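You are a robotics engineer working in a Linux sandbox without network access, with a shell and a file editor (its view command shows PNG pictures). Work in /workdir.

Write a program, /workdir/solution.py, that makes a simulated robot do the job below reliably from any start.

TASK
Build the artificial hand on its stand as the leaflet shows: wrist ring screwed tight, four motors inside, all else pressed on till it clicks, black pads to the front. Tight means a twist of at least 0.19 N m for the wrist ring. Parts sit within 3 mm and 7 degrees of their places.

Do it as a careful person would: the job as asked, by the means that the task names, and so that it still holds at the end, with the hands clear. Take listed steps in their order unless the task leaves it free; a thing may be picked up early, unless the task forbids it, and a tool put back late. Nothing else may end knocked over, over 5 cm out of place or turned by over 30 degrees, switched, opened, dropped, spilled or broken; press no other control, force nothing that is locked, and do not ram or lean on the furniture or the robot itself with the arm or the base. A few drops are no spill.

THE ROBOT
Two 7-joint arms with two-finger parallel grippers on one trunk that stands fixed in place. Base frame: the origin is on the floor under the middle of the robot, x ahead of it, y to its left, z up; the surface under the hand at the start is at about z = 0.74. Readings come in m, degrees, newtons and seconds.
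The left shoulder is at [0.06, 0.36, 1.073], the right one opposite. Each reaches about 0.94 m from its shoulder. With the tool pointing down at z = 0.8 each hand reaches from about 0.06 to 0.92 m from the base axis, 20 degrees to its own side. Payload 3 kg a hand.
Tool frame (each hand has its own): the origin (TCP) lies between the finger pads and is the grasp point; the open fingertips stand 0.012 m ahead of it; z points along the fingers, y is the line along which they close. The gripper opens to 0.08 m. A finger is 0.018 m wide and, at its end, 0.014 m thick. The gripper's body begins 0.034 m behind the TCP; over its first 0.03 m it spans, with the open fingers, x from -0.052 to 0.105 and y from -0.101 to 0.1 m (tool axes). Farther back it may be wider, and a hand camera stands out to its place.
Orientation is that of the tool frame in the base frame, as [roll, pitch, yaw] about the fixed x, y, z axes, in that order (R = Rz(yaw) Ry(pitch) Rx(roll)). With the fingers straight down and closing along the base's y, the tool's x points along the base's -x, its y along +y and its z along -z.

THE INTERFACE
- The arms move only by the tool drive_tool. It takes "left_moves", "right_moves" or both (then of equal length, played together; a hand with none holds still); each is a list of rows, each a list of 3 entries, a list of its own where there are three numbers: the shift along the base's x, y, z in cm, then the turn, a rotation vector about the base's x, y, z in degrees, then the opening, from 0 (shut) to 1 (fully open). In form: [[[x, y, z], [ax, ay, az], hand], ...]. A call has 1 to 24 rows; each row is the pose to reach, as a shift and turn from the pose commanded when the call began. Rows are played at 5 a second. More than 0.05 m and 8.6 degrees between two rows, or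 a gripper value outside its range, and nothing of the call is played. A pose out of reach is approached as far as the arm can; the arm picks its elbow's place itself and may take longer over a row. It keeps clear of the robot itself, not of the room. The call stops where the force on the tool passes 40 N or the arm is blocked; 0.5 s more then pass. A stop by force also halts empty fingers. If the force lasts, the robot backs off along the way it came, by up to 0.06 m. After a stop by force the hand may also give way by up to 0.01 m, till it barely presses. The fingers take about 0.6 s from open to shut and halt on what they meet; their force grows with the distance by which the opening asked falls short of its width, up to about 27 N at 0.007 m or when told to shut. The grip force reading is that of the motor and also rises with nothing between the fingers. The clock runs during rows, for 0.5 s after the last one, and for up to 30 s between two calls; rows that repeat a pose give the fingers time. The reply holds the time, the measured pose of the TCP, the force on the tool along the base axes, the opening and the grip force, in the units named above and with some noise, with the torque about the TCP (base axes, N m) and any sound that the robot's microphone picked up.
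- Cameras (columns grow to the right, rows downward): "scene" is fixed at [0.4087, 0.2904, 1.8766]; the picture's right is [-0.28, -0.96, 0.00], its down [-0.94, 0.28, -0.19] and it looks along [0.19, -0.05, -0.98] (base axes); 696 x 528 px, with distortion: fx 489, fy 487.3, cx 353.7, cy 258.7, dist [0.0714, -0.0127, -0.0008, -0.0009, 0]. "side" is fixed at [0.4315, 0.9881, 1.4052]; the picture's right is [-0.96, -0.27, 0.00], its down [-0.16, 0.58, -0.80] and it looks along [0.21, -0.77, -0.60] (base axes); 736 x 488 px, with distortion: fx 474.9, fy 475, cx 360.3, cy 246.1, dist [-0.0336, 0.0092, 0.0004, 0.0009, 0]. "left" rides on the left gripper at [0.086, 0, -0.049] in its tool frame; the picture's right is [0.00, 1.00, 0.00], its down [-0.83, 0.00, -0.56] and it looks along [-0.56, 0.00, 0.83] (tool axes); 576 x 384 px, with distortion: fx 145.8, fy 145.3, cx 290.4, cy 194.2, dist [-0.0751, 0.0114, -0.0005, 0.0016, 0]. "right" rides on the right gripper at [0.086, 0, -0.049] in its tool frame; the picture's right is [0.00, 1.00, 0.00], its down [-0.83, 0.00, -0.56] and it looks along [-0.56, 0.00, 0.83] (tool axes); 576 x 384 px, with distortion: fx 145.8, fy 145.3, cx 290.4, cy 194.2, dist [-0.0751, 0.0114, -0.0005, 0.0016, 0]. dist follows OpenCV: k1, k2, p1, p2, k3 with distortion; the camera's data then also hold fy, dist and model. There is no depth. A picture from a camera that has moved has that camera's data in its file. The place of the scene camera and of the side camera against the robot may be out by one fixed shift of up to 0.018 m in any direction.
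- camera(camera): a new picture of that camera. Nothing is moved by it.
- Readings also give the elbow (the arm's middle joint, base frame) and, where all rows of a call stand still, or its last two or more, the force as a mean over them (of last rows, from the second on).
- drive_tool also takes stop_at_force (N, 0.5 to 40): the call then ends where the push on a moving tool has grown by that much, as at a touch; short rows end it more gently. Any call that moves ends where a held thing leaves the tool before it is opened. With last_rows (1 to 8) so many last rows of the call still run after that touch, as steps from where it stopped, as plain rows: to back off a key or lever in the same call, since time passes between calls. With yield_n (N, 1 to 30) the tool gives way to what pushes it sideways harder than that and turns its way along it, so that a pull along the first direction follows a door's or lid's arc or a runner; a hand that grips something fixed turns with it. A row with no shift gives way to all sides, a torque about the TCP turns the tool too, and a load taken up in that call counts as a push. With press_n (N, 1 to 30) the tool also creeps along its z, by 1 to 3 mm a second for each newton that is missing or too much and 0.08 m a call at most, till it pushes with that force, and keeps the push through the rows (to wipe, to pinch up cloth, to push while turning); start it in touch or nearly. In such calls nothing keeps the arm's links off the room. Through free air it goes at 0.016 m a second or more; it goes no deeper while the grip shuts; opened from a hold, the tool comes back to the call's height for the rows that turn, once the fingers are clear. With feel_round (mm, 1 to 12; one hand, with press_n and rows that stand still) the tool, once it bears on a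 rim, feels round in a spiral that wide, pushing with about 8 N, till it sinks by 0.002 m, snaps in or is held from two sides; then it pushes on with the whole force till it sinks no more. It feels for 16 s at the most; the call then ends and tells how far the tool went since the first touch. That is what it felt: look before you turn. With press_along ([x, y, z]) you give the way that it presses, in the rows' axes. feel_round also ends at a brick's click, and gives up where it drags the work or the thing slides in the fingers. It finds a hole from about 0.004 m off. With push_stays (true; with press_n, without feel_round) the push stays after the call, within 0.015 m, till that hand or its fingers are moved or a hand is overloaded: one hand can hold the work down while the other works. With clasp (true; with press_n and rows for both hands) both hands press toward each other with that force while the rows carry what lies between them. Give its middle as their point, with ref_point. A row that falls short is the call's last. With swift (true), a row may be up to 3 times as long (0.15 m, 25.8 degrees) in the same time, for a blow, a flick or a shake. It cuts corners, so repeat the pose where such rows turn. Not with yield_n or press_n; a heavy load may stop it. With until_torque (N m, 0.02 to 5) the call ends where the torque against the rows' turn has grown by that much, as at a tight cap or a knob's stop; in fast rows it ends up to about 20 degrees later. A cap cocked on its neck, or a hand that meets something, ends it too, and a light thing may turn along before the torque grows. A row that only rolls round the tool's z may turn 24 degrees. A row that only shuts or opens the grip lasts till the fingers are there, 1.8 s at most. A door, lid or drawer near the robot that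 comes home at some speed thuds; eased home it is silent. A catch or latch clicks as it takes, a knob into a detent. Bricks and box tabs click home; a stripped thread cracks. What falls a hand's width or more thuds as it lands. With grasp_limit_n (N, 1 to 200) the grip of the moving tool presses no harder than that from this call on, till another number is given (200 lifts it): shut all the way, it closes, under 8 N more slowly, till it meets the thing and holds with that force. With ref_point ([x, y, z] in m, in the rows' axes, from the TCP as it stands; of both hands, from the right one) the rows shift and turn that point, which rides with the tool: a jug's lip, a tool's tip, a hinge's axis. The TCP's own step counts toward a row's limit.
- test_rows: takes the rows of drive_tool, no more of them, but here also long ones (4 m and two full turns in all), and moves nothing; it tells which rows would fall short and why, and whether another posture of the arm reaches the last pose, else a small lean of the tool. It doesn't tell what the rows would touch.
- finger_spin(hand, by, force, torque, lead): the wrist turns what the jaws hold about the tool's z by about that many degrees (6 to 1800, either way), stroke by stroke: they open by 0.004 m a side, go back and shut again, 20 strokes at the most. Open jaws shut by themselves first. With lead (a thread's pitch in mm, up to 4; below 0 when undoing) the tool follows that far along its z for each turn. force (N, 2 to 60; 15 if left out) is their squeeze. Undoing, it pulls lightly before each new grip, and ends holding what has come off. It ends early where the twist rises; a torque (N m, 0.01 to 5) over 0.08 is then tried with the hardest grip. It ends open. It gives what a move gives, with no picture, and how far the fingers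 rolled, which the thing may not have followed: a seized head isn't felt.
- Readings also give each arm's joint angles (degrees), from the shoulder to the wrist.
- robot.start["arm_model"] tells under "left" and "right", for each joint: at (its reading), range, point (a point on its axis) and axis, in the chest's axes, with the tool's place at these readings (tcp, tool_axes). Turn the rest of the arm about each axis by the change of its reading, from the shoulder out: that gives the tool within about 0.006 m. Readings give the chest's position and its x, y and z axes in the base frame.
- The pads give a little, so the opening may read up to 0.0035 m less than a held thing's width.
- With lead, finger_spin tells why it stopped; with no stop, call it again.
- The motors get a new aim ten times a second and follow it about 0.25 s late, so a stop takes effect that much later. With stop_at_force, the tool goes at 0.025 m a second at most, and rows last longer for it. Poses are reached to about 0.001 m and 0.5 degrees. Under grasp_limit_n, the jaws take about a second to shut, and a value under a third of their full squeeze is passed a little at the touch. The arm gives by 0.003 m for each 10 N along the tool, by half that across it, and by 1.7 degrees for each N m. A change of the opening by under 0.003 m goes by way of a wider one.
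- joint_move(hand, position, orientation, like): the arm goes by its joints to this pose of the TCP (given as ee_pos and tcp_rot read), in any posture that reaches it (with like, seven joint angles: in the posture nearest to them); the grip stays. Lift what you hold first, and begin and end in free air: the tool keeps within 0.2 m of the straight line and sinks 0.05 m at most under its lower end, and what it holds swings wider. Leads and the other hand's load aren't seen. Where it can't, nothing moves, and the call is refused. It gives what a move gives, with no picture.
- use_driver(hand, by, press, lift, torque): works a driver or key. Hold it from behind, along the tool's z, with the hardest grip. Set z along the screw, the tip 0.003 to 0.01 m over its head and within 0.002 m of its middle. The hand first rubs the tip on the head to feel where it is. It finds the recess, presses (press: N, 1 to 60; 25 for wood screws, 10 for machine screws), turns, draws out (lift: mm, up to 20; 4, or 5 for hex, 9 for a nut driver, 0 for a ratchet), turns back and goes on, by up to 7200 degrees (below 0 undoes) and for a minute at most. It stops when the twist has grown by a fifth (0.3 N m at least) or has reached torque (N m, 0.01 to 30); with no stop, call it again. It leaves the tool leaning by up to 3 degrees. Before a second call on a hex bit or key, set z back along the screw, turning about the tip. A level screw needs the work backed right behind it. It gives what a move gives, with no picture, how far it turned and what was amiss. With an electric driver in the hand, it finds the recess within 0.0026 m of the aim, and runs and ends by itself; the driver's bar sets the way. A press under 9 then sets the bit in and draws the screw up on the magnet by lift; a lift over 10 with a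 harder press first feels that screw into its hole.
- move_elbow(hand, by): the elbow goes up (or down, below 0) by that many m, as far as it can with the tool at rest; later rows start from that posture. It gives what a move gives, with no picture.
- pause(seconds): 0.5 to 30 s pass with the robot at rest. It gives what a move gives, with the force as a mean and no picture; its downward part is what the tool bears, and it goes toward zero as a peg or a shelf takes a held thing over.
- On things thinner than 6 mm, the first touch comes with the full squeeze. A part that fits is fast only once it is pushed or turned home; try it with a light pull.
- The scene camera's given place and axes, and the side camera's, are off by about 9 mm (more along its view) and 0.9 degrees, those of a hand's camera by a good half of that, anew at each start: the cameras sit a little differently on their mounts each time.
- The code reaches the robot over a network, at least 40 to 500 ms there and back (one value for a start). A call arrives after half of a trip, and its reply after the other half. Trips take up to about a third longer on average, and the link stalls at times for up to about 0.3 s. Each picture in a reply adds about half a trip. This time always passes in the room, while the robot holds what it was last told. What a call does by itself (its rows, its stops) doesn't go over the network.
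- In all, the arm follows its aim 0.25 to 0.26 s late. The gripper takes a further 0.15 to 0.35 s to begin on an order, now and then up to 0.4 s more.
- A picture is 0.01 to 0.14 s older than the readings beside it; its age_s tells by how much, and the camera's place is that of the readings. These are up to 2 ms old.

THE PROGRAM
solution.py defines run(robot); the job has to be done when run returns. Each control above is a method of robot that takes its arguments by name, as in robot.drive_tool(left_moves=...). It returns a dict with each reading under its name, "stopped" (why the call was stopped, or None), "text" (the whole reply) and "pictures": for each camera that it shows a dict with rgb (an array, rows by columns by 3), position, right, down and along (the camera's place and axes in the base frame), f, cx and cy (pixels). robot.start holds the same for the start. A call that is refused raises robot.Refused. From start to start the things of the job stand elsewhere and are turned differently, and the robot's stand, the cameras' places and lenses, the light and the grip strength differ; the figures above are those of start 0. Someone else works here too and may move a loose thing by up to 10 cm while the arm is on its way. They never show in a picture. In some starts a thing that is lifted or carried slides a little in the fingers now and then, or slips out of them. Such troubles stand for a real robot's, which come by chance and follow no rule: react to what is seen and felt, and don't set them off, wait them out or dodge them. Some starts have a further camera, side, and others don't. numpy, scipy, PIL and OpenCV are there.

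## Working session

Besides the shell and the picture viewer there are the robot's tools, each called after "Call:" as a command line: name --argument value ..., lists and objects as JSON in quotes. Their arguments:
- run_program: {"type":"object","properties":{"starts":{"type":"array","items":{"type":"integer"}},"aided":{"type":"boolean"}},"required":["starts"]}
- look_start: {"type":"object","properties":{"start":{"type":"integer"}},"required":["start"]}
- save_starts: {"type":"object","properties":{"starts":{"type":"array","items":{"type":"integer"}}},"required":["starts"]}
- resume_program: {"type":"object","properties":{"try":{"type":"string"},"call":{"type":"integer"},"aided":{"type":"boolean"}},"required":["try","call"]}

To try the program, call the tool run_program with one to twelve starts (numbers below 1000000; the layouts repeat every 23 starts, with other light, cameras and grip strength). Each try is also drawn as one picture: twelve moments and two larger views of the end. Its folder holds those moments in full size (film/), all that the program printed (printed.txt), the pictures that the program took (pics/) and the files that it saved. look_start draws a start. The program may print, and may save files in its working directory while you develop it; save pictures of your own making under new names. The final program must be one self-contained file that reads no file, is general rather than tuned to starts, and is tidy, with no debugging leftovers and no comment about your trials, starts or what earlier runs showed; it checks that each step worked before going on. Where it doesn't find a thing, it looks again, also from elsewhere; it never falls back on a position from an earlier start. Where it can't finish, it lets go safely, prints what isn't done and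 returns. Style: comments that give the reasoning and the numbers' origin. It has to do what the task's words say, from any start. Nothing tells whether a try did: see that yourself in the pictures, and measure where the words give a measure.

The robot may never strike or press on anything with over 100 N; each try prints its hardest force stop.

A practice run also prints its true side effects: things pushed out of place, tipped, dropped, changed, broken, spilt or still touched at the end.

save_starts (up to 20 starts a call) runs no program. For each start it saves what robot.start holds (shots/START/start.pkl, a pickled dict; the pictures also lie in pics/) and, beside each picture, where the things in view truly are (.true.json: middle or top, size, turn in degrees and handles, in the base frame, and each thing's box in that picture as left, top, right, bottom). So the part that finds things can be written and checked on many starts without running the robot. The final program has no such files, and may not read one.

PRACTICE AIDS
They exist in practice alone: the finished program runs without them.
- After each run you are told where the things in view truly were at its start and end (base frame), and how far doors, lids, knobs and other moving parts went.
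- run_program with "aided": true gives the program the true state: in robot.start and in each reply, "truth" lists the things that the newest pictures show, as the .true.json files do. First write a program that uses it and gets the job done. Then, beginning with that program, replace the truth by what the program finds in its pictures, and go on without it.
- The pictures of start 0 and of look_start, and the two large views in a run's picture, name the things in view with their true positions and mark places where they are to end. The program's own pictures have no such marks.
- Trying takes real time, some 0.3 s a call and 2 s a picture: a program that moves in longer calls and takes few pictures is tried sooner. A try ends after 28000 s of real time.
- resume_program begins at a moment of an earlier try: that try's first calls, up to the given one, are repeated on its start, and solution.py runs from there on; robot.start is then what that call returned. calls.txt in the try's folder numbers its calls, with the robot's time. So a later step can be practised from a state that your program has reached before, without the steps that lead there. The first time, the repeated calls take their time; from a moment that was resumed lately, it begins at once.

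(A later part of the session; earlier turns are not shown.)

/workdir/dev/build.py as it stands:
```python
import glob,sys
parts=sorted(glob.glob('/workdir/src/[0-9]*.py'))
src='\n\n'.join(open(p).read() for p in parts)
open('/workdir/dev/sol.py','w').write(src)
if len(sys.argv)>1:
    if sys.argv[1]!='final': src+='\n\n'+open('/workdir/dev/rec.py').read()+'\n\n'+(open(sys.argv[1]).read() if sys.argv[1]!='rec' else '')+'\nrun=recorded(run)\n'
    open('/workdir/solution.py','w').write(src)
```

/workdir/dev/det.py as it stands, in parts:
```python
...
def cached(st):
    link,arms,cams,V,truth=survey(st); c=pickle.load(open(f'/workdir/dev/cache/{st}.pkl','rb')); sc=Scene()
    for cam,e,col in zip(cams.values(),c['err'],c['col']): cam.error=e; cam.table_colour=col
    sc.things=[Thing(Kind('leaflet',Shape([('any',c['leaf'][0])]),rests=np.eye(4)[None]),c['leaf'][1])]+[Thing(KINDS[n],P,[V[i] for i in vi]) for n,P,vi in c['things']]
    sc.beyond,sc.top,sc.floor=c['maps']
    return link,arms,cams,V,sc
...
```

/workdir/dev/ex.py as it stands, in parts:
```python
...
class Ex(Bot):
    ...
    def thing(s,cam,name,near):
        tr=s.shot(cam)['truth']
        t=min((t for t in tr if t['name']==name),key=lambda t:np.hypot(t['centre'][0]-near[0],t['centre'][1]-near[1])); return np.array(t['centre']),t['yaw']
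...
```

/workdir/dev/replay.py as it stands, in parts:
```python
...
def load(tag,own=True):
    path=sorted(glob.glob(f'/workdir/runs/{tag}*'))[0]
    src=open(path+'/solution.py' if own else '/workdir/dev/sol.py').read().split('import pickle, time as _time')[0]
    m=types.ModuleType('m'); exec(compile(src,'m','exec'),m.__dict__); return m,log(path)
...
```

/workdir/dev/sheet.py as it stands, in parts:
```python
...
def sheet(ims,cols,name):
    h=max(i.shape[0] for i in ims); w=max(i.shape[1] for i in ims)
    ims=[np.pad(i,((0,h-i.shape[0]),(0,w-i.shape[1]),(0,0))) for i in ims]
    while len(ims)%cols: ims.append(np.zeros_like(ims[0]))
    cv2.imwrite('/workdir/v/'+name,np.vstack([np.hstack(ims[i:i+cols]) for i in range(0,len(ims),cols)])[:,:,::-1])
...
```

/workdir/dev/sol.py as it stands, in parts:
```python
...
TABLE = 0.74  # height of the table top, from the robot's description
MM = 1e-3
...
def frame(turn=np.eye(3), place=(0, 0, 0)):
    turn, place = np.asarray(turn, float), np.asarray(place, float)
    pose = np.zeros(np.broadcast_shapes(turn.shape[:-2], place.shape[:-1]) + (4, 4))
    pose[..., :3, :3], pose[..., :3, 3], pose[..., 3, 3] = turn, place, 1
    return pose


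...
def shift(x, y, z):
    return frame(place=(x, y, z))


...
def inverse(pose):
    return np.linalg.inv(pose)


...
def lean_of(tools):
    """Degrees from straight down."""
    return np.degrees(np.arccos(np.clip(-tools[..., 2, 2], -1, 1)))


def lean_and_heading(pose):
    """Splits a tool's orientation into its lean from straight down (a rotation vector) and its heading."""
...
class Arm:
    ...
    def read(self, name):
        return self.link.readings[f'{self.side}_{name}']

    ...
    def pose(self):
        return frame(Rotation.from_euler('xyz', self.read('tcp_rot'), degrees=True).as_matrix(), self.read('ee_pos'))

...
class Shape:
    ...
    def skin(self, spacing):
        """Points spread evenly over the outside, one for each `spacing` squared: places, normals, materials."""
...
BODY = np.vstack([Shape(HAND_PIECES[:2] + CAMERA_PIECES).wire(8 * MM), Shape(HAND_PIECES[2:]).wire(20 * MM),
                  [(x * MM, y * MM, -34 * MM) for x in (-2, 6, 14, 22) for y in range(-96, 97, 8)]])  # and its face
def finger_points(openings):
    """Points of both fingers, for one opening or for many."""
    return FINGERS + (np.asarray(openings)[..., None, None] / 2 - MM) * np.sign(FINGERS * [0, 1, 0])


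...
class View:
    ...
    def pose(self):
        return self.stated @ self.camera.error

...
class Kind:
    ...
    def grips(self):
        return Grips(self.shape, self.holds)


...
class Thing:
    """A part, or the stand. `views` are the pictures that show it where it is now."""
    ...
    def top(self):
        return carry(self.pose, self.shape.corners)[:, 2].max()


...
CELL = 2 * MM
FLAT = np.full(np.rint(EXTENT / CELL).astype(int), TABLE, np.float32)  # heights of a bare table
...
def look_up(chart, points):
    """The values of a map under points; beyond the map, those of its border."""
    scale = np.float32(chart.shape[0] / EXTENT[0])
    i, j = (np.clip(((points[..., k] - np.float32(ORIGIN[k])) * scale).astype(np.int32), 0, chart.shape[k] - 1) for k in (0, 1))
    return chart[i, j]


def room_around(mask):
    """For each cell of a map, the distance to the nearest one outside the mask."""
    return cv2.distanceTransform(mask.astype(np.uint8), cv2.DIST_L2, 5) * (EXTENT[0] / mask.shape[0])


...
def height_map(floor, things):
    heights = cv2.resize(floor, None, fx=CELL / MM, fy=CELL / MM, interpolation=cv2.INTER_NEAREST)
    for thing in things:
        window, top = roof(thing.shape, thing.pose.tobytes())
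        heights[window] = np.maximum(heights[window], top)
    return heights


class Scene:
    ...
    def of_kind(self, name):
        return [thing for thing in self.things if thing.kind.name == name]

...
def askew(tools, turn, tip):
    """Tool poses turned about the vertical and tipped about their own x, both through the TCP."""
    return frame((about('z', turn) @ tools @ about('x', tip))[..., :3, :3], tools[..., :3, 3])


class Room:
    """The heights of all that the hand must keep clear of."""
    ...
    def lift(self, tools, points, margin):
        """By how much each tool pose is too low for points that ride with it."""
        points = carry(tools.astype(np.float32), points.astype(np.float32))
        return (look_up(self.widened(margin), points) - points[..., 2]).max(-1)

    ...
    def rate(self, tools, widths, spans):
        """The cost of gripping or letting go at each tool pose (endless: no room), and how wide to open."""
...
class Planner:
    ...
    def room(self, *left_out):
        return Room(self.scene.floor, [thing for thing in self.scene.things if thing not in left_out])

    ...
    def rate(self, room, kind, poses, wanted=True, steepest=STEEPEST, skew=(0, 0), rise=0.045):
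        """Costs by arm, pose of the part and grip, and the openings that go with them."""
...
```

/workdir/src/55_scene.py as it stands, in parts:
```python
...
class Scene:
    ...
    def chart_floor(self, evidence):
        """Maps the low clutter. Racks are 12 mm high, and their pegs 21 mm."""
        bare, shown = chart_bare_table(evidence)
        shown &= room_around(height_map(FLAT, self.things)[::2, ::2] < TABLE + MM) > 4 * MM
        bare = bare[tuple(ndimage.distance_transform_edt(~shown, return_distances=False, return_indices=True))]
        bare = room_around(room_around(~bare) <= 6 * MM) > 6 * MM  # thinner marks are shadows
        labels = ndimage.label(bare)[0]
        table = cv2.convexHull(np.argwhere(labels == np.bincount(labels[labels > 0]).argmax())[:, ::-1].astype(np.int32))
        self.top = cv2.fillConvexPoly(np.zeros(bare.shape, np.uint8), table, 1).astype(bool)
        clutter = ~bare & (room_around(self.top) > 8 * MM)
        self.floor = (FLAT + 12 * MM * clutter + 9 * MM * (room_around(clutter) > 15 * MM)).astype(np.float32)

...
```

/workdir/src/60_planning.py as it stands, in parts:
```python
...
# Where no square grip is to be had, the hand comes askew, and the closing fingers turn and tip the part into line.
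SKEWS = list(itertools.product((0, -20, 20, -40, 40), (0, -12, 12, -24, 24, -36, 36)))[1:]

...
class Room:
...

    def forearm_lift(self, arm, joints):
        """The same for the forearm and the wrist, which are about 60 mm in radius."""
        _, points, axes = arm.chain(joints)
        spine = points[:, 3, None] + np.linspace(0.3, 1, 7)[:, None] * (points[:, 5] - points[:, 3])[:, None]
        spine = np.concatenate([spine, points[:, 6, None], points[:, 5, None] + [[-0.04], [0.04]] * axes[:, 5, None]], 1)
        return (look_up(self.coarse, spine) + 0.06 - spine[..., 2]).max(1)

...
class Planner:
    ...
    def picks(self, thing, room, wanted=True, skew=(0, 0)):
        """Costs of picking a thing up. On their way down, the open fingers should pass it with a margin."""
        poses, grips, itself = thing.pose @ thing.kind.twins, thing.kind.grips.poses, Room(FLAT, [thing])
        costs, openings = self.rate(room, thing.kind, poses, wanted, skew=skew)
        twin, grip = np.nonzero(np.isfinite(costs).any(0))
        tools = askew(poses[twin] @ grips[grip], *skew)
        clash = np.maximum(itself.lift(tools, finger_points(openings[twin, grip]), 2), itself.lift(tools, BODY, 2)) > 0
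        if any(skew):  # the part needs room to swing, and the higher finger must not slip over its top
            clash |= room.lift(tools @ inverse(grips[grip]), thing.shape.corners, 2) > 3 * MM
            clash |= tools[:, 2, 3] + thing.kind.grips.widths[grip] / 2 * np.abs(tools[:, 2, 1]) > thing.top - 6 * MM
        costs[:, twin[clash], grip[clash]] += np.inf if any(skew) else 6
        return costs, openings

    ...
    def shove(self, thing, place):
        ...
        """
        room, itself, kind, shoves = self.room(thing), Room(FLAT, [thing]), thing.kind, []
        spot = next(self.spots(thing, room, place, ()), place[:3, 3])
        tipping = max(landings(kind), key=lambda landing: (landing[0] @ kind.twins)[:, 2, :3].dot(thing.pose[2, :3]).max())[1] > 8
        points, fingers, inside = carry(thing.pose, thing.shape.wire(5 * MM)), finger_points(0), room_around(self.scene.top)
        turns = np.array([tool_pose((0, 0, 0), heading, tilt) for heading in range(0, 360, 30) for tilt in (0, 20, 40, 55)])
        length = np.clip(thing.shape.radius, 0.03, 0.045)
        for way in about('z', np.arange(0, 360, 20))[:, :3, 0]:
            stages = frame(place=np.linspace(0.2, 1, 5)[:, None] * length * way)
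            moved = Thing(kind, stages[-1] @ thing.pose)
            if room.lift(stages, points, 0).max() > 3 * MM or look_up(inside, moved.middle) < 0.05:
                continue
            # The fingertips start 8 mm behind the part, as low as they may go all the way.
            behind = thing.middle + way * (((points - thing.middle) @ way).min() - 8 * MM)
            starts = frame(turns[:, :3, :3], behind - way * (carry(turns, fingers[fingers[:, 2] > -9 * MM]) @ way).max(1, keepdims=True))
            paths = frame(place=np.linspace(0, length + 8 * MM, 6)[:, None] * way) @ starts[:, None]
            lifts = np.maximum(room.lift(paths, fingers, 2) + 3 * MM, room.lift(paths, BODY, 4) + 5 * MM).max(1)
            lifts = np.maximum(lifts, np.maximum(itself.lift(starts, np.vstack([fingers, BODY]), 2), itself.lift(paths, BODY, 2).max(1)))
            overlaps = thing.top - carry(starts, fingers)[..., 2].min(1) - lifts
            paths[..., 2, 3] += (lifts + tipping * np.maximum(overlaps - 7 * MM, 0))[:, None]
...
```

```bash
cd /workdir/dev; python calls.py 026_start38 70 77 palm; cat sheet.py; python - <<'E'
from PIL import Image
im=Image.open('/workdir/runs/026_start38/film.png'); print(im.size)
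E
```

```text
70 161.8 drive l 11  [936.6 353.8 838.6] -81/46 w 79.9 g 0 F [-0.8, -0.3, 0.2]    ([0.948, 0.37, 0.777], -95.0, 0, array([ -8. , -31.1,  56.2]))
71 161.8 camer l 0  [936.6 353.8 838.6] -81/46 w 79.9 g 0 F [-0.8, -0.3, 0.2]    ([0.948, 0.37, 0.777], -95.0, 0, array([ -8. , -31.1,  56.2]))
72 163.8 drive l 1  [936.9 353.6 831.3] -81/46 w 79.9 g 0 F [0.0, 0.6, 0.2]    ([0.948, 0.37, 0.777], -95.0, 0, array([ -5.4, -26.7,  51. ]))
73 165.9 drive l 5 {'stop_at_force': 4} [936.7 352.5 810.7] -81/47 w 79.9 g 0 F [-0.4, -0.7, 0.2]    ([0.948, 0.37, 0.777], -95.0, 0, array([  1.9, -13.6,  37.2]))
74 168.2 drive l 1  [936.8 351.5 814.4] -82/47 w 34.4 g 26 F [-1.0, -1.2, 5.9]    ([0.963, 0.378, 0.786], -78.0, 29, array([ 8. ,  0.8, 46.2]))
75 170.2 drive l 3  [936.2 352.6 818.8] -81/46 w 29.5 g 26 F [-0.4, 0.7, 0.0]    ([0.974, 0.37, 0.784], -91.0, 37, array([-5.4,  6. , 53.6]))
76 172.1 drive l 1  [936.1 352.6 818.8] -81/46 w 79.7 g 0 F [0.0, 0.8, -0.4]    ([0.952, 0.368, 0.767], -81.0, 91, array([ -7. , -21.7,  51.5]))
77 173.3 drive l 2  [935.6 352.3 845.6] -82/46 w 79.7 g 0 F [0.3, -0.2, -0.1]    ([0.952, 0.368, 0.767], -81.0, 91, array([-15.5, -38.7,  70.4]))
import sys,pickle,cv2,numpy as np
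def sheet(ims,cols,name):
    h=max(i.shape[0] for i in ims); w=max(i.shape[1] for i in ims)
    ims=[np.pad(i,((0,h-i.shape[0]),(0,w-i.shape[1]),(0,0))) for i in ims]
    while len(ims)%cols: ims.append(np.zeros_like(ims[0]))
    cv2.imwrite('/workdir/v/'+name,np.vstack([np.hstack(ims[i:i+cols]) for i in range(0,len(ims),cols)])[:,:,::-1])
def crop(p,box,k,tag=None):
    x0,y0,x1,y1=box
    im=cv2.resize(np.ascontiguousarray(p["rgb"][y0:y1,x0:x1][::-1,::-1]),None,fx=k,fy=k,interpolation=cv2.INTER_CUBIC)
    cv2.putText(im,tag if tag is not None else p.get('tag',''),(5,18),0,0.6,(255,255,0),1); return im
def ortho(p,C,o,ex,ey,xr,yr,res,grid=10,tag=''):
    "plane o+a*ex+b*ey, a right, b up, ranges in mm"
    from cal import proj
    a=np.arange(xr[0],xr[1],res); b=np.arange(yr[1],yr[0],-res)
    X=np.array(o)+a[None,:,None]*1e-3*np.array(ex)+b[:,None,None]*1e-3*np.array(ey)
    Xc=(X-C[:3,3])@C[:3,:3]
    uv=proj(p,C,X).astype(np.float32); uv[(Xc[...,2]<0.3*np.linalg.norm(Xc,axis=-1))]=-9
    im=cv2.remap(p['rgb'],uv[...,0],uv[...,1],cv2.INTER_CUBIC)
    im=np.clip(255*(im/255.)**0.75,0,255).astype(np.uint8)
    if grid:
        for u in np.arange(np.ceil(xr[0]/grid)*grid,xr[1],grid):
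            x=int(round((u-xr[0])/res)); cv2.putText(im,'%d'%u,(x-8,im.shape[0]-3),0,0.33,(255,255,0),1)
            for v in np.arange(np.ceil(yr[0]/grid)*grid,yr[1],grid):
                y=int(round((yr[1]-v)/res)); cv2.circle(im,(x,y),1,(255,0,0),-1)
                cv2.putText(im,'%d'%v,(0,y+3),0,0.33,(255,255,0),1)
    cv2.putText(im,tag,(25,14),0,0.5,(0,255,0),1)
    return im
(1280, 1000)
```

View /workdir/runs/026_start38/film.png

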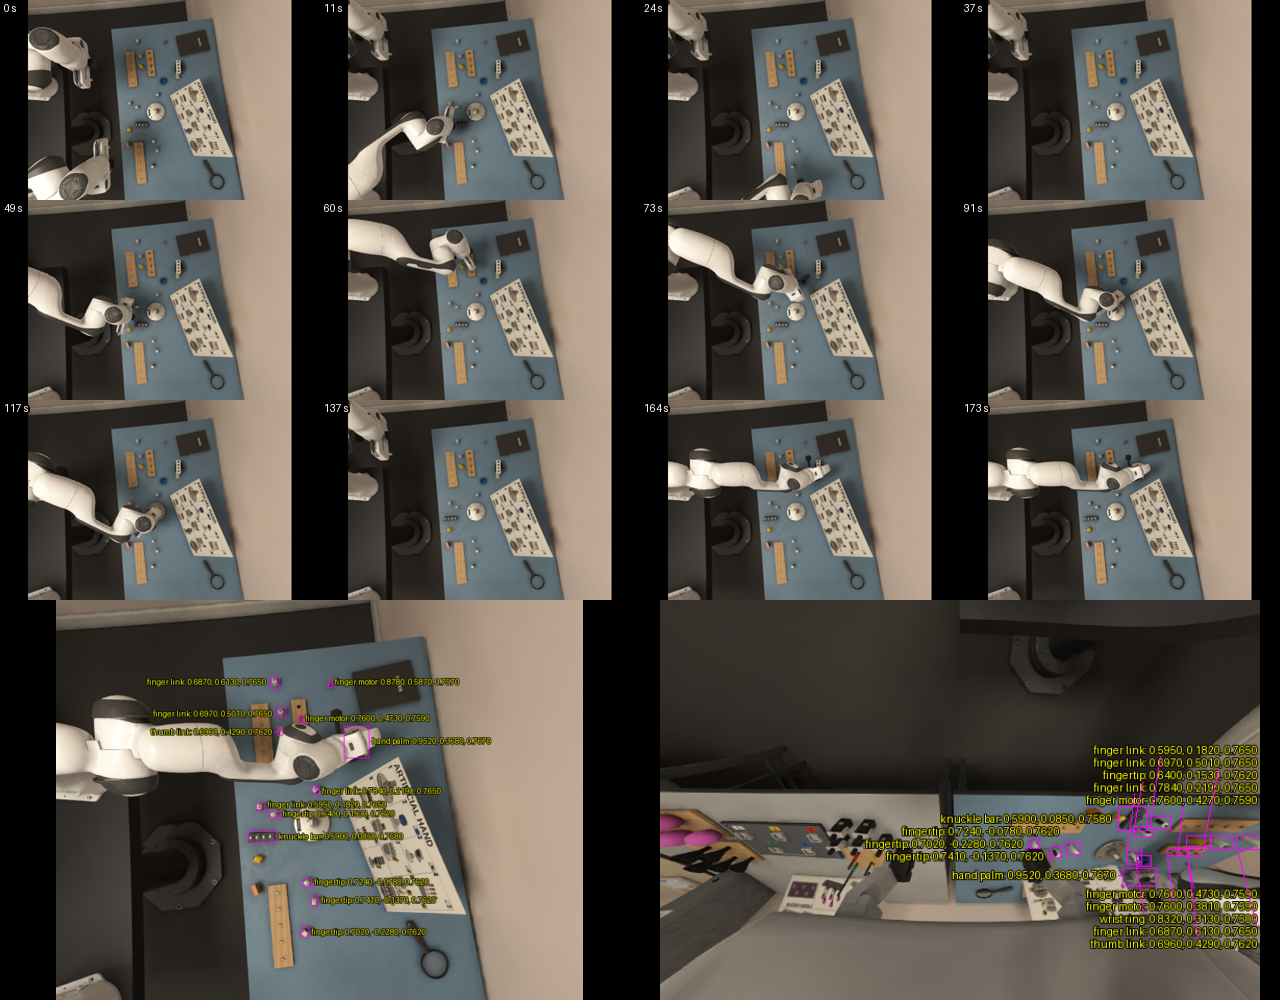

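```bash
cd /workdir/dev; cat > t.py <<'E'
from kin import *
link,arms,cams,V,sc=cached(15)
arms=list(arms.values()); pl=Planner(sc,arms); pl.working=arms[0]
t=sc.of_kind('palm')[0]; room=pl.room(t); itself=Room(FLAT,[t])
g=t.kind.grips
print(len(g.poses), np.unique((g.spans*1e3).round(),return_counts=True))
for sk in itertools.product((-60,-50,-40,-30,30,40,50,60),(0,12,-12)):
    c0,o=pl.rate(room,t.kind,t.pose[None],True,skew=sk)
    ks=np.flatnonzero(np.isfinite(c0[0,0]))
    if len(ks):
        T=askew(t.pose@g.poses[ks],*sk)
        a=itself.lift(T,finger_points(o[0,ks]),2); b=itself.lift(T,BODY,2); c=room.lift(T@inverse(g.poses[ks]),t.shape.corners,2); d=T[:,2,3]+g.widths[ks]/2*np.abs(T[:,2,1])-(t.top-6*MM)
        print(sk,len(ks),'fing',(a<0).sum(),'body',(b<0).sum(),'swing',(c<3*MM).sum(),'top',(d<0).sum())
        for i in np.argsort(np.maximum(a,0)+np.maximum(b,0)+np.maximum(d,0))[:2]: print('     ',(g.poses[ks[i]][:3,3]*1e3).round(),'%.0f/%.0f'%(lean_and_heading(T[i])[1],lean_of(T[i])),(np.array([o[0,ks[i]],g.spans[ks[i]],a[i],b[i],c[i],d[i]])*1e3).round(),c0[0,0,ks[i]].round(1))
E
OMP_NUM_THREADS=1 python t.py
```

```text
1221 (array([34., 35., 39., 41., 47., 48., 50., 51., 52., 53., 56., 58., 64., 65., 67., 68., 73., 75., 78., 80., 82., 83., 84.]), array([374,  68, 283,   4,   4,   4,   4,   5,   2,   2,  21,   2,   4,   7,  10,  38, 140, 203,   4,   2,  29,   8,   3]))
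(-60, 0) 22 fing 0 body 22 swing 0 top 7
      [ 8. -1. 69.] -155/40 [ 80.  73.  14. -19.  21.   0.] 1.8
      [ 8. -1. 69.] 25/40 [ 80.  73.  14. -17.  21.   0.] 1.9
(-60, 12) 29 fing 1 body 29 swing 0 top 12
      [11. -1. 70.] -150/51 [ 80.  73.  -0. -13.  19.   3.] 4.9
      [-20.  -1.  68.] 22/32 [ 80.  73.  14. -21.  13.   2.] 2.0
(-60, -12) 50 fing 1 body 50 swing 0 top 29
      [11. -1. 70.] 30/51 [ 80.  73.  -0. -12.  19.   3.] 5.1
      [-17.  -1.  69.] -160/41 [ 80.  73.  13. -20.  13.   3.] 1.8
(-50, 0) 10 fing 0 body 10 swing 0 top 1
      [13. -1. 68.] -145/60 [ 80.  73.   4. -13.  21.  -1.] 3.8
      [-15.  -1.  71.] -145/40 [ 80.  34.   2. -10.  12.   3.] 2.5
(-50, 12) 28 fing 1 body 28 swing 0 top 12
      [-19.  -1.  70.] 32/32 [ 80.  68.   3. -21.  13.   5.] 2.0
      [-18.  -1.  73.] 32/32 [ 80.  34.  -0. -23.  13.   7.] 2.0
(-50, -12) 42 fing 1 body 42 swing 0 top 23
      [-19.  -1.  70.] -148/32 [ 80.  68.   3. -21.  13.   5.] 2.1
      [-18.  -1.  73.] -148/32 [ 80.  34.  -0. -24.  13.   7.] 2.0
(-40, 0) 2 fing 2 body 2 swing 0 top 0
      [11. -1. 70.] -135/50 [ 80.  73. -55. -15.  21.   1.] 5.4
      [11. -1. 70.] 45/50 [ 80.  73. -55. -13.  21.   1.] 5.7
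(-40, 12) 22 fing 5 body 22 swing 0 top 8
      [-24.  -1.  65.] 42/32 [ 80.  73.  -2. -12.  13.  -1.] 2.6
      [-20.  -1.  68.] 42/32 [ 80.  73.  -5. -15.  13.   2.] 2.5
(-40, -12) 24 fing 6 body 24 swing 0 top 8
      [-24.  -1.  65.] -138/32 [ 80.  73.  -2. -13.  13.  -1.] 2.6
      [-21.  -1.  68.] -138/32 [ 80.  73.  -5. -17.  13.   2.] 2.5
(-30, 12) 4 fing 4 body 4 swing 0 top 0
      [ 8. -1. 69.] 50/41 [ 80.  73. -46. -13.  22.   3.] 2.7
      [11. -1. 70.] 49/51 [ 80.  73. -48. -14.  13.   3.] 4.1
(-30, -12) 6 fing 6 body 6 swing 0 top 0
      [13. -1. 68.] -132/61 [ 80.  73. -48. -12.  21.   0.] 8.5
      [-17.  -1.  69.] -130/41 [ 80.  73.  -6. -11.  18.   3.] 2.6
(40, 12) 6 fing 2 body 6 swing 0 top 0
      [17. -1. 69.] 129/41 [ 80.  73.  -3. -12.  18.   3.] 3.0
      [15. -1. 71.] 129/41 [ 80.  34.  -6. -14.  18.   5.] 3.0
(40, -12) 5 fing 1 body 5 swing 0 top 0
      [15. -1. 71.] -51/41 [ 80.  34.  -6. -13.  18.   5.] 2.5
      [-13.  -1.  68.] -48/61 [80. 48. 12. -3. 22.  0.] 6.2
(50, 12) 30 fing 0 body 30 swing 0 top 18
      [15. -1. 71.] 139/41 [ 80.  34.   2. -16.  18.   5.] 2.6
      [17. -1. 69.] 139/41 [ 80.  73.   6. -14.  14.   3.] 2.6
(50, -12) 28 fing 0 body 28 swing 0 top 12
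      [20. -1. 68.] -42/32 [ 80.  73.   5. -18.  13.   2.] 2.0
      [19. -1. 70.] -42/32 [ 80.  68.   3. -20.  13.   5.] 2.0
(60, 0) 32 fing 0 body 32 swing 0 top 26
      [15. -1. 71.] -35/40 [80. 34. 11. -9. 16.  3.] 2.4
      [-10.  -1.  71.] -35/40 [ 80.  34.  12. -20.  21.   3.] 2.9
(60, -12) 32 fing 0 body 32 swing 0 top 13
      [15. -1. 71.] -31/41 [ 80.  34.  10. -21.  14.   5.] 1.6
      [19. -1. 70.] -32/32 [ 80.  68.  12. -24.  13.   5.] 1.6
```

```bash
cd /workdir/dev; cat > t.py <<'E'
from kin import *
ims=[]
for st in (15,17,6,0):
    link,arms,cams,V,sc=cached(st)
    h=height_map(sc.floor,sc.things); f=height_map(sc.floor,[])
    im=np.stack([np.clip((h-f)*1e4,0,255),np.clip((f-TABLE)*1e4,0,255),cv2.resize(sc.top.astype(np.uint8),None,fx=2,fy=2)*90],-1).astype(np.uint8)
    ims.append(cv2.resize(im[250:1000,200:1700][::-1,::-1],None,fx=0.5,fy=0.5,interpolation=cv2.INTER_AREA))
sheet(ims,2,'a.png')
E
OMP_NUM_THREADS=1 python t.py
```

```text
(no output)
```

View /workdir/v/a.png

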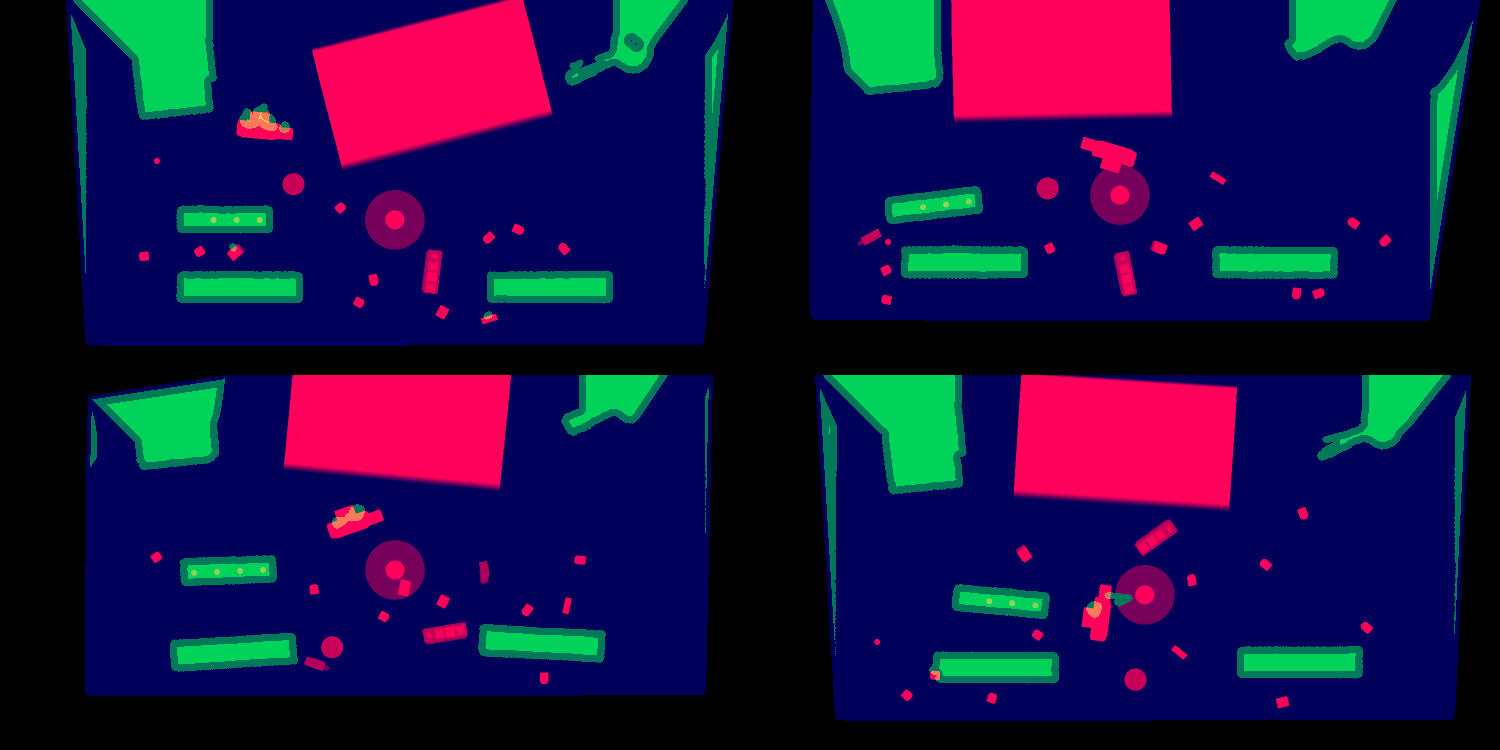

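```bash
cd /workdir; python - <<'E'
import re
def sub(f,a,b):
    s=open(f).read(); assert s.count(a)==1,(f,a,s.count(a)); open(f,'w').write(s.replace(a,b))
f='src/55_scene.py'
sub(f,"""        shown &= room_around(height_map(FLAT, self.things)[::2, ::2] < TABLE + MM) > 4 * MM
""","""        apart = room_around(height_map(FLAT, self.things)[::2, ::2] < TABLE + MM) > 4 * MM
        shown &= apart
""")
sub(f,"""        clutter = ~bare & (room_around(self.top) > 8 * MM)
""","""        labels = ndimage.label(~bare & (room_around(self.top) > 8 * MM))[0]
        # A patch at the foot of a part is its shadow, unless it is half as large as a rack (80 square cm).
        shadows = (np.bincount(labels.ravel()) * CELL ** 2 < 40e-4) & np.isin(np.arange(labels.max() + 1), labels[~apart])
        clutter = (labels > 0) & ~shadows[labels]
""")
f='src/60_planning.py'
sub(f,"""SKEWS = list(itertools.product((0, -20, 20, -40, 40), (0, -12, 12, -24, 24, -36, 36)))[1:]""",
"""SKEWS = list(itertools.product((0, -15, 15, -30, 30, -40, 40), (0, -8, 8, -14, 14, -24, 24, -36, 36)))[1:]""")
sub(f,"""            clash |= room.lift(tools @ inverse(grips[grip]), thing.shape.corners, 2) > 3 * MM
            clash |= tools[:, 2, 3] + thing.kind.grips.widths[grip] / 2 * np.abs(tools[:, 2, 1]) > thing.top - 6 * MM
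""","""            clash |= room.bumps(thing, shift(0, 0, 8 * MM) @ tools @ inverse(grips[grip]))
            clash |= tools[:, 2, 3] + thing.kind.grips.widths[grip] / 2 * np.abs(tools[:, 2, 1]) > thing.top - 4 * MM
""")
sub(f,"""    def forearm_lift(self, arm, joints):""","""    def bumps(self, thing, poses):
        \"\"\"Whether a part would run into something in other poses. What it seems to touch already doesn't count.\"\"\"
        lifts = self.lift(np.concatenate([thing.pose[None], poses]), thing.kind.skin[0], 1)
        return lifts[1:] > max(lifts[0], 0) + 2 * MM

    def forearm_lift(self, arm, joints):""")
sub(f,"""            stages = frame(place=np.linspace(0.2, 1, 5)[:, None] * length * way)
            moved = Thing(kind, stages[-1] @ thing.pose)
            if room.lift(stages, points, 0).max() > 3 * MM or look_up(inside, moved.middle) < 0.05:
""","""            stages = frame(place=np.linspace(0.2, 1, 5)[:, None] * length * way) @ thing.pose
            moved = Thing(kind, stages[-1])
            if room.bumps(thing, stages).any() or look_up(inside, moved.middle) < 0.05:
""")
E
cd dev; python build.py; export OMP_NUM_THREADS=1; cp -r cache cache_old; (python det.py 15 17 6 0 1 2 3 4 5 7 8 9 > k1.log 2>&1 &) ; timeout 575 python det.py 10 11 12 13 14 16 18 19 20 21 22 > k2.log 2>&1; cat k1.log k2.log
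```

```text
15 38 s stand [760.4 110.3] -89.8 doubt [] moved [] []
17 38 s stand [809.8 160.1] -89.9 doubt ['finger link'] moved [] ['motor [0.797, 0.462, 0.759] d[-0.4  0.4 -2. ] yaw0 tilt0/0']
6 38 s stand [810.  109.9] -89.9 doubt [] moved [] []
0 34 s stand [760.3 110.3] -89.8 doubt [] moved [] []
1 43 s stand [759.8 109.9] -89.7 doubt ['finger link'] moved [] ['MISSING palm', 'COUNT palm']
2 38 s stand [760.1 160.2] -89.7 doubt ['motor', 'finger link'] moved [] []
3 40 s stand [759.8 160.3] -89.8 doubt ['thumb tip'] moved [] ['motor [0.766, 0.574, 0.759] d[ -1.  -45.5   0.6] yaw0 tilt0/0', 'COUNT motor']
4 40 s stand [759.7 110. ] -90.1 doubt ['finger link', 'finger link'] moved [] []
5 41 s stand [760.2 160.1] -89.8 doubt ['finger link'] moved [] []
7 39 s stand [760.  160.3] -89.9 doubt ['finger link'] moved [] []
8 37 s stand [760.3 159.8] -90.0 doubt [] moved [] []
10 38 s stand [759.7 110.6] -89.9 doubt [] moved [] []
11 36 s stand [759.9 160.3] -89.9 doubt [] moved [] []
12 35 s stand [759.7 159.8] -89.9 doubt [] moved [] []
13 37 s stand [760.1 109.7] -90.0 doubt [] moved [] []
14 35 s stand [759.6 110.3] -89.9 doubt [] moved [] ['motor [0.876, 0.427, 0.759] d[-0.8  0.7 -2. ] yaw0 tilt0/0']
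16 40 s stand [760.2 159.9] -89.8 doubt [] moved [] ['fingertip [0.752, 0.112, 0.774] d[ -91.  -113.2  -12.2] yaw-88 tilt0/0', 'COUNT fingertip']
18 38 s stand [760.4 110. ] -89.8 doubt ['thumb tip'] moved [] []
19 38 s stand [759.9 160.1] -89.9 doubt ['thumb tip', 'finger link'] moved [] []
20 50 s stand [760.1 160.2] -89.3 doubt ['finger link', 'fingertip'] moved [] []
21 41 s stand [760.1 159.7] -89.9 doubt [] moved [] []
22 42 s stand [760.4 160.3] -89.8 doubt ['finger link', 'finger link'] moved [] []
```

```bash
cd /workdir/dev; export OMP_NUM_THREADS=1; python - <<'E'
import pickle
for d in('cache_old','cache'):
    c=pickle.load(open(d+'/3.pkl','rb')); print([(n,P[:3,3].round(3).tolist()) for n,P,v in c['things'] if n=='motor'])
E
python kin.py 1 15 13; cat det.log | grep '^3 '
```

```text
[('motor', [0.765, 0.529, 0.742]), ('motor', [0.714, 0.387, 0.74]), ('motor', [0.765, 0.482, 0.742]), ('motor', [0.765, 0.575, 0.74])]
[('motor', [0.765, 0.529, 0.743]), ('motor', [0.714, 0.387, 0.74]), ('motor', [0.765, 0.482, 0.742])]
15 done 18 stagings 2 worst 5.5 robot s 452 calls 218 cpu 26 top 1.03
    l palm [0.95 0.37] z0 pick -139/33 o46 put -75/30 o46 tcp[-24.  -1.  65.] w34 c7.8 SKEW(-40, -14) -> [0.68 0.24] z0
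    r fingertip [ 0.7  -0.23] z0 pick 42/0 o12 put 165/0 o12 tcp[ 0. -2. 24.] w18 c3.9 -> [0.67 0.01] z0
13 done 18 stagings 5 worst 3.5 robot s 528 calls 253 cpu 25 top 1.02
    l fingertip [0.83 0.04] z0 pick -179/20 o26 put -15/20 o12 tcp[ 0. -0. 27.] w18 c4.8 SKEW(-30, 0) -> [0.63 0.11] z0
    r battery [ 0.69 -0.26] z0 pick 81/0 o12 put 15/0 o12 tcp[-0.  0. 35.] w13 c2.7 -> [ 0.71 -0.01] z0
    l finger link [0.75 0.19] z0 pick -92/20 o12 put -135/20 o12 tcp[ 0. -1. 27.] w20 c5.0 -> [0.75 0.25] z0
    l finger link [0.9  0.59] z0 pick -22/40 o12 put -105/40 o12 tcp[ 6. -1. 34.] w20 c7.9 -> [0.79 0.27] z0
    l fingertip [0.69 0.18] z0 pick -49/10 o12 put -15/10 o12 tcp[-0. -2. 24.] w18 c3.4 -> [0.63 0.15] z0
3 39 s stand [759.8 160.3] -89.8 doubt ['thumb tip', 'motor'] moved [] []
```

```bash
cd /workdir/dev; cp cache_old/3.pkl cache/3.pkl; python build.py rec
```

```text
(no output)
```

Call:
run_program --starts '[38,40,46,24,26,30]' --aided true

```text
start 38: the program ran to its end; ended at 839 s after 361 calls; force stops 0; side effects: none; picture: runs/027_start38/film.png
truly, at the start (base frame, m): finger motor middle [0.878, 0.587, 0.757], turned -147.0 degrees; finger motor middle [0.76, 0.473, 0.759], turned -90.0 degrees; finger motor middle [0.76, 0.427, 0.759], turned -90.0 degrees; finger motor middle [0.76, 0.381, 0.759], turned -90.0 degrees; wrist ring middle [0.832, 0.313, 0.75], turned -93.0 degrees; hand palm middle [0.948, 0.37, 0.777], turned -95.0 degrees; knuckle bar middle [0.656, 0.036, 0.758], turned 173.0 degrees; finger link middle [0.784, 0.219, 0.765], turned 42.0 degrees; fingertip middle [0.64, 0.153, 0.762], turned -77.0 degrees; finger link middle [0.697, 0.501, 0.765], turned -150.0 degrees; fingertip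 middle [0.702, -0.228, 0.762], turned 133.0 degrees; finger link middle [0.595, 0.182, 0.765], turned -29.0 degrees; fingertip middle [0.724, -0.078, 0.762], turned -137.0 degrees; finger link middle [0.687, 0.613, 0.765], turned -174.0 degrees; fingertip middle [0.741, -0.137, 0.762], turned -23.0 degrees; thumb link middle [0.696, 0.429, 0.762], turned 131.0 degrees
truly, at the end (base frame, m): finger motor middle [0.878, 0.587, 0.757], turned -147.0 degrees; finger motor middle [0.76, 0.473, 0.759], turned -90.0 degrees; finger motor middle [0.76, 0.427, 0.759], turned -90.0 degrees; finger motor middle [0.76, 0.381, 0.759], turned -90.0 degrees; wrist ring middle [0.76, 0.11, 0.786], turned -93.0 degrees; hand palm middle [0.622, 0.207, 0.767], turned -135.0 degrees; knuckle bar middle [0.656, 0.036, 0.758], turned 173.0 degrees; finger link middle [0.784, 0.219, 0.765], turned 42.0 degrees; fingertip middle [0.64, 0.153, 0.762], turned -77.0 degrees; finger link middle [0.697, 0.501, 0.765], turned -150.0 degrees; fingertip middle [0.702, -0.228, 0.762], turned 133.0 degrees; finger link middle [0.557, 0.178, 0.765], turned -38.0 degrees; fingertip middle [0.724, -0.078, 0.762], turned -137.0 degrees; finger link middle [0.687, 0.613, 0.765], turned -174.0 degrees; fingertip middle [0.741, -0.137, 0.762], turned -23.0 degrees; thumb link middle [0.696, 0.429, 0.762], turned 131.0 degrees
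palm: the palm slipped out
palm: the palm is not where it was
palm: the palm is not where it was
palm: none is to be found
palm: none is to be found
palm: none is to be found
palm: none is to be found
palm: none is to be found
palm: none is to be found
palm: none is to be found
palm: none is to be found
palm: none is to be found
Giving up: Trouble('the palm could not be fitted')
Not done: palm, motor, motor, motor, motor, knuckle bar, battery, thumb link, thumb tip, finger link, finger link, finger link, finger link, fingertip, fingertip, fingertip, fingertip
real s 736 cpu 135 robot s 838.5 calls 361 MB 409

start 40: the program ran to its end; ended at 1030 s after 459 calls; force stops 0; side effects: none; picture: runs/027_start40/film.png
truly, at the start (base frame, m): finger motor middle [0.716, 0.624, 0.757], turned 108.0 degrees; finger motor middle [0.786, 0.554, 0.759], turned -83.0 degrees; finger motor middle [0.791, 0.508, 0.759], turned -83.0 degrees; finger motor middle [0.797, 0.462, 0.759], turned -83.0 degrees; wrist ring middle [0.823, 0.305, 0.75], turned -173.0 degrees; hand palm middle [0.888, 0.186, 0.777], turned 73.0 degrees; knuckle bar middle [0.652, 0.149, 0.758], turned -169.0 degrees; finger link middle [0.723, 0.662, 0.75], turned -151.0 degrees; fingertip middle [0.719, -0.37, 0.762], turned -138.0 degrees; finger link middle [0.66, 0.628, 0.765], turned 25.0 degrees; fingertip middle [0.755, -0.307, 0.762], turned 146.0 degrees; finger link middle [0.601, 0.627, 0.765], turned 168.0 degrees; fingertip middle [0.614, -0.238, 0.762], turned 20.0 degrees; finger link middle [0.703, 0.3, 0.765], turned -66.0 degrees; fingertip middle [0.614, -0.194, 0.762], turned -98.0 degrees; thumb link middle [0.704, 0.082, 0.762], turned -111.0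 degrees
truly, at the end (base frame, m): finger motor middle [0.81, 0.17, 0.866], turned 69.0 degrees; finger motor middle [0.81, 0.15, 0.866], turned -127.0 degrees; finger motor middle [0.81, 0.191, 0.866], turned -66.0 degrees; finger motor middle [0.81, 0.128, 0.866], turned -109.0 degrees; wrist ring middle [0.81, 0.16, 0.786], turned -175.0 degrees; hand palm middle [0.818, 0.148, 0.834], turned -90.0 degrees; knuckle bar middle [0.809, 0.16, 0.89], turned -90.0 degrees; finger link middle [0.809, 0.192, 0.916], turned -90.0 degrees; fingertip middle [0.807, 0.192, 0.954], turned -91.0 degrees; finger link middle [0.809, 0.149, 0.923], turned -90.0 degrees; fingertip middle [0.807, 0.171, 0.958], turned -91.0 degrees; finger link middle [0.809, 0.17, 0.92], turned -90.0 degrees; fingertip middle [0.807, 0.15, 0.961], turned -90.0 degrees; finger link middle [0.809, 0.128, 0.92], turned -90.0 degrees; fingertip middle [0.807, 0.128, 0.958], turned -90.0 degrees; thumb link middle [0.806, 0.096, 0.851], turned -90.0 degrees
motor: the motor slipped out
The hand is built.
real s 933 cpu 106 robot s 1030.3 calls 459 MB 518

start 46: the program ran to its end; ended at 891 s after 404 calls; force stops 0; side effects: none; picture: runs/027_start46/film.png
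truly, at the start (base frame, m): finger motor middle [0.666, 0.646, 0.757], turned 47.0 degrees; finger motor middle [0.748, 0.421, 0.759], turned -95.0 degrees; finger motor middle [0.743, 0.375, 0.759], turned -95.0 degrees; finger motor middle [0.739, 0.33, 0.759], turned -95.0 degrees; wrist ring middle [0.591, 0.129, 0.75], turned 103.0 degrees; hand palm middle [0.725, 0.206, 0.777], turned -7.0 degrees; knuckle bar middle [0.875, 0.088, 0.758], turned 126.0 degrees; finger link middle [0.68, 0.325, 0.765], turned 144.0 degrees; fingertip middle [0.79, 0.016, 0.762], turned 99.0 degrees; finger link middle [0.554, 0.416, 0.765], turned 73.0 degrees; fingertip middle [0.821, -0.131, 0.762], turned 142.0 degrees; finger link middle [0.599, 0.53, 0.775], turned 177.0 degrees; fingertip middle [0.695, -0.333, 0.762], turned 138.0 degrees; finger link middle [0.559, 0.586, 0.765], turned -44.0 degrees; fingertip middle [0.923, -0.207, 0.762], turned -72.0 degrees; thumb link middle [0.842, 0.352, 0.762], turned -148.0 degrees
truly, at the end (base frame, m): finger motor middle [0.76, 0.079, 0.866], turned 29.0 degrees; finger motor middle [0.76, 0.12, 0.866], turned -127.0 degrees; finger motor middle [0.76, 0.142, 0.866], turned -119.0 degrees; finger motor middle [0.76, 0.099, 0.866], turned -112.0 degrees; wrist ring middle [0.76, 0.11, 0.786], turned 125.0 degrees; hand palm middle [0.768, 0.098, 0.834], turned -90.0 degrees; knuckle bar middle [0.759, 0.11, 0.89], turned -90.0 degrees; finger link middle [0.759, 0.141, 0.916], turned -89.0 degrees; fingertip middle [0.757, 0.078, 0.958], turned -89.0 degrees; finger link middle [0.759, 0.12, 0.92], turned -90.0 degrees; fingertip middle [0.757, 0.12, 0.958], turned -90.0 degrees; finger link middle [0.759, 0.078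, 0.92], turned -90.0 degrees; fingertip middle [0.757, 0.1, 0.961], turned -90.0 degrees; finger link middle [0.759, 0.1, 0.923], turned -91.0 degrees; fingertip middle [0.757, 0.141, 0.954], turned -89.0 degrees; thumb link middle [0.756, 0.046, 0.851], turned -89.0 degrees
The hand is built.
real s 815 cpu 92 robot s 890.7 calls 404 MB 540

start 24: the program ran to its end; ended at 951 s after 450 calls; force stops 0; side effects: none; picture: runs/027_start24/film.png
truly, at the start (base frame, m): finger motor middle [0.875, 0.624, 0.757], turned -79.0 degrees; finger motor middle [0.836, 0.425, 0.759], turned -96.0 degrees; finger motor middle [0.831, 0.379, 0.759], turned -96.0 degrees; finger motor middle [0.825, 0.333, 0.759], turned -96.0 degrees; wrist ring middle [0.642, 0.203, 0.75], turned -66.0 degrees; hand palm middle [0.831, 0.206, 0.777], turned -99.0 degrees; knuckle bar middle [0.757, -0.033, 0.758], turned -150.0 degrees; finger link middle [0.639, 0.315, 0.765], turned 50.0 degrees; fingertip middle [0.644, 0.12, 0.762], turned 4.0 degrees; finger link middle [0.599, 0.119, 0.765], turned 11.0 degrees; fingertip middle [0.787, -0.186, 0.762], turned -155.0 degrees; finger link middle [0.663, 0.333, 0.75], turned -86.0 degrees; fingertip middle [0.596, -0.029, 0.762], turned 70.0 degrees; finger link middle [0.809, 0.088, 0.777], turned -176.0 degrees; fingertip middle [0.854, -0.085, 0.762], turned 42.0 degrees; thumb link middle [0.65, 0.007, 0.762], turned 167.0 degrees
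truly, at the end (base frame, m): finger motor middle [0.76, 0.141, 0.866], turned -169.0 degrees; finger motor middle [0.76, 0.121, 0.866], turned -134.0 degrees; finger motor middle [0.76, 0.078, 0.866], turned -117.0 degrees; finger motor middle [0.76, 0.1, 0.866], turned -130.0 degrees; wrist ring middle [0.76, 0.11, 0.786], turned -4.0 degrees; hand palm middle [0.768, 0.098, 0.834], turned -90.0 degrees; knuckle bar middle [0.759, 0.11, 0.89], turned -90.0 degrees; finger link middle [0.759, 0.12, 0.92], turned -89.0 degrees; fingertip middle [0.757, 0.099, 0.961], turned -90.0 degrees; finger link middle [0.759, 0.078, 0.92], turned -90.0 degrees; fingertip middle [0.757, 0.121, 0.958], turned -90.0 degrees; finger link middle [0.759, 0.141, 0.916], turned -90.0 degrees; fingertip middle [0.757, 0.078, 0.958], turned -90.0 degrees; finger link middle [0.759, 0.1, 0.923], turned -90.0 degrees; fingertip middle [0.757, 0.142, 0.954], turned -91.0 degrees; thumb link middle [0.756, 0.046, 0.851], turned -90.0 degrees
finger link: the finger link slipped out
The hand is built.
real s 886 cpu 108 robot s 951.3 calls 450 MB 454

start 26: the program ran to its end; ended at 881 s after 361 calls; force stops 0; side effects: none; picture: runs/027_start26/film.png
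truly, at the start (base frame, m): finger motor middle [0.766, 0.574, 0.759], turned -90.0 degrees; finger motor middle [0.766, 0.528, 0.759], turned -90.0 degrees; finger motor middle [0.765, 0.482, 0.759], turned -90.0 degrees; finger motor middle [0.714, 0.386, 0.757], turned 126.0 degrees; wrist ring middle [0.706, 0.317, 0.75], turned 99.0 degrees; hand palm middle [0.816, 0.223, 0.777], turned 152.0 degrees; knuckle bar middle [0.643, 0.134, 0.758], turned 51.0 degrees; finger link middle [0.631, 0.318, 0.765], turned -101.0 degrees; fingertip middle [0.703, -0.299, 0.762], turned -142.0 degrees; finger link middle [0.927, 0.318, 0.765], turned -105.0 degrees; fingertip middle [0.846, -0.113, 0.762], turned -39.0 degrees; finger link middle [0.77, 0.646, 0.75], turned -1.0 degrees; fingertip middle [0.634, 0.025, 0.762], turned -132.0 degrees; finger link middle [0.703, 0.528, 0.765], turned -122.0 degrees; fingertip middle [0.757, -0.184, 0.762], turned -67.0 degrees; thumb link middle [0.698, 0.653, 0.762], turned -124.0 degrees
truly, at the end (base frame, m): finger motor middle [0.766, 0.574, 0.759], turned -90.0 degrees; finger motor middle [0.766, 0.528, 0.759], turned -90.0 degrees; finger motor middle [0.765, 0.482, 0.759], turned -90.0 degrees; finger motor middle [0.714, 0.386, 0.757], turned 126.0 degrees; wrist ring middle [0.76, 0.16, 0.786], turned 91.0 degrees; hand palm middle [0.574, 0.179, 0.766], turned 14.0 degrees; knuckle bar middle [0.643, 0.134, 0.758], turned 51.0 degrees; finger link middle [0.631, 0.318, 0.765], turned -101.0 degrees; fingertip middle [0.703, -0.299, 0.762], turned -142.0 degrees; finger link middle [0.927, 0.318, 0.765], turned -105.0 degrees; fingertip middle [0.846, -0.113, 0.762], turned -39.0 degrees; finger link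 middle [0.77, 0.646, 0.75], turned -1.0 degrees; fingertip middle [0.634, 0.025, 0.762], turned -132.0 degrees; finger link middle [0.703, 0.528, 0.765], turned -122.0 degrees; fingertip middle [0.757, -0.184, 0.762], turned -67.0 degrees; thumb link middle [0.698, 0.653, 0.762], turned -124.0 degrees
palm: the palm slipped out
palm: the fingers did not close on the palm as meant
palm: the fingers did not close on the palm as meant
palm: the fingers did not close on the palm as meant
palm: the fingers did not close on the palm as meant
palm: the fingers did not close on the palm as meant
palm: the fingers did not close on the palm as meant
palm: the fingers did not close on the palm as meant
palm: the fingers did not close on the palm as meant
palm: the fingers did not close on the palm as meant
palm: the fingers did not close on the palm as meant
palm: the fingers did not close on the palm as meant
Giving up: Trouble('the palm could not be fitted')
Not done: palm, motor, motor, motor, motor, knuckle bar, battery, thumb link, thumb tip, finger link, finger link, finger link, finger link, fingertip, fingertip, fingertip, fingertip
real s 735 cpu 104 robot s 880.6 calls 361 MB 682

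start 30: the program ran to its end; ended at 767 s after 387 calls; force stops 0; side effects: none; picture: runs/027_start30/film.png
truly, at the start (base frame, m): finger motor middle [0.868, 0.565, 0.757], turned 67.0 degrees; finger motor middle [0.76, 0.523, 0.759], turned -90.0 degrees; finger motor middle [0.76, 0.477, 0.759], turned -90.0 degrees; finger motor middle [0.76, 0.431, 0.759], turned -90.0 degrees; wrist ring middle [0.756, 0.267, 0.75], turned 1.0 degrees; hand palm middle [0.79, 0.072, 0.777], turned -2.0 degrees; knuckle bar middle [0.879, -0.043, 0.758], turned -178.0 degrees; finger link middle [0.549, 0.494, 0.75], turned -98.0 degrees; fingertip middle [0.56, -0.203, 0.762], turned -51.0 degrees; finger link middle [0.677, 0.677, 0.765], turned 84.0 degrees; fingertip middle [0.749, -0.023, 0.762], turned 51.0 degrees; finger link middle [0.865, 0.433, 0.765], turned 37.0 degrees; fingertip middle [0.554, 0.085, 0.762], turned 80.0 degrees; finger link middle [0.553, 0.388, 0.765], turned -11.0 degrees; fingertip middle [0.62, 0.016, 0.762], turned -63.0 degrees; thumb link middle [0.692, 0.538, 0.762], turned 40.0 degrees
truly, at the end (base frame, m): finger motor middle [0.759, 0.191, 0.866], turned -11.0 degrees; finger motor middle [0.76, 0.17, 0.866], turned -136.0 degrees; finger motor middle [0.761, 0.129, 0.866], turned -113.0 degrees; finger motor middle [0.76, 0.15, 0.866], turned -127.0 degrees; wrist ring middle [0.76, 0.16, 0.786], turned -33.0 degrees; hand palm middle [0.768, 0.148, 0.834], turned -90.0 degrees; knuckle bar middle [0.759, 0.16, 0.89], turned -90.0 degrees; finger link middle [0.759, 0.192, 0.916], turned -90.0 degrees; fingertip middle [0.757, 0.15, 0.961], turned -91.0 degrees; finger link middle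 [0.759, 0.128, 0.92], turned -90.0 degrees; fingertip middle [0.757, 0.192, 0.954], turned -90.0 degrees; finger link middle [0.759, 0.17, 0.92], turned -89.0 degrees; fingertip middle [0.757, 0.17, 0.958], turned -90.0 degrees; finger link middle [0.759, 0.149, 0.923], turned -89.0 degrees; fingertip middle [0.757, 0.128, 0.958], turned -89.0 degrees; thumb link middle [0.757, 0.096, 0.851], turned -90.0 degrees
The hand is built.
real s 745 cpu 93 robot s 767.2 calls 387 MB 464
```

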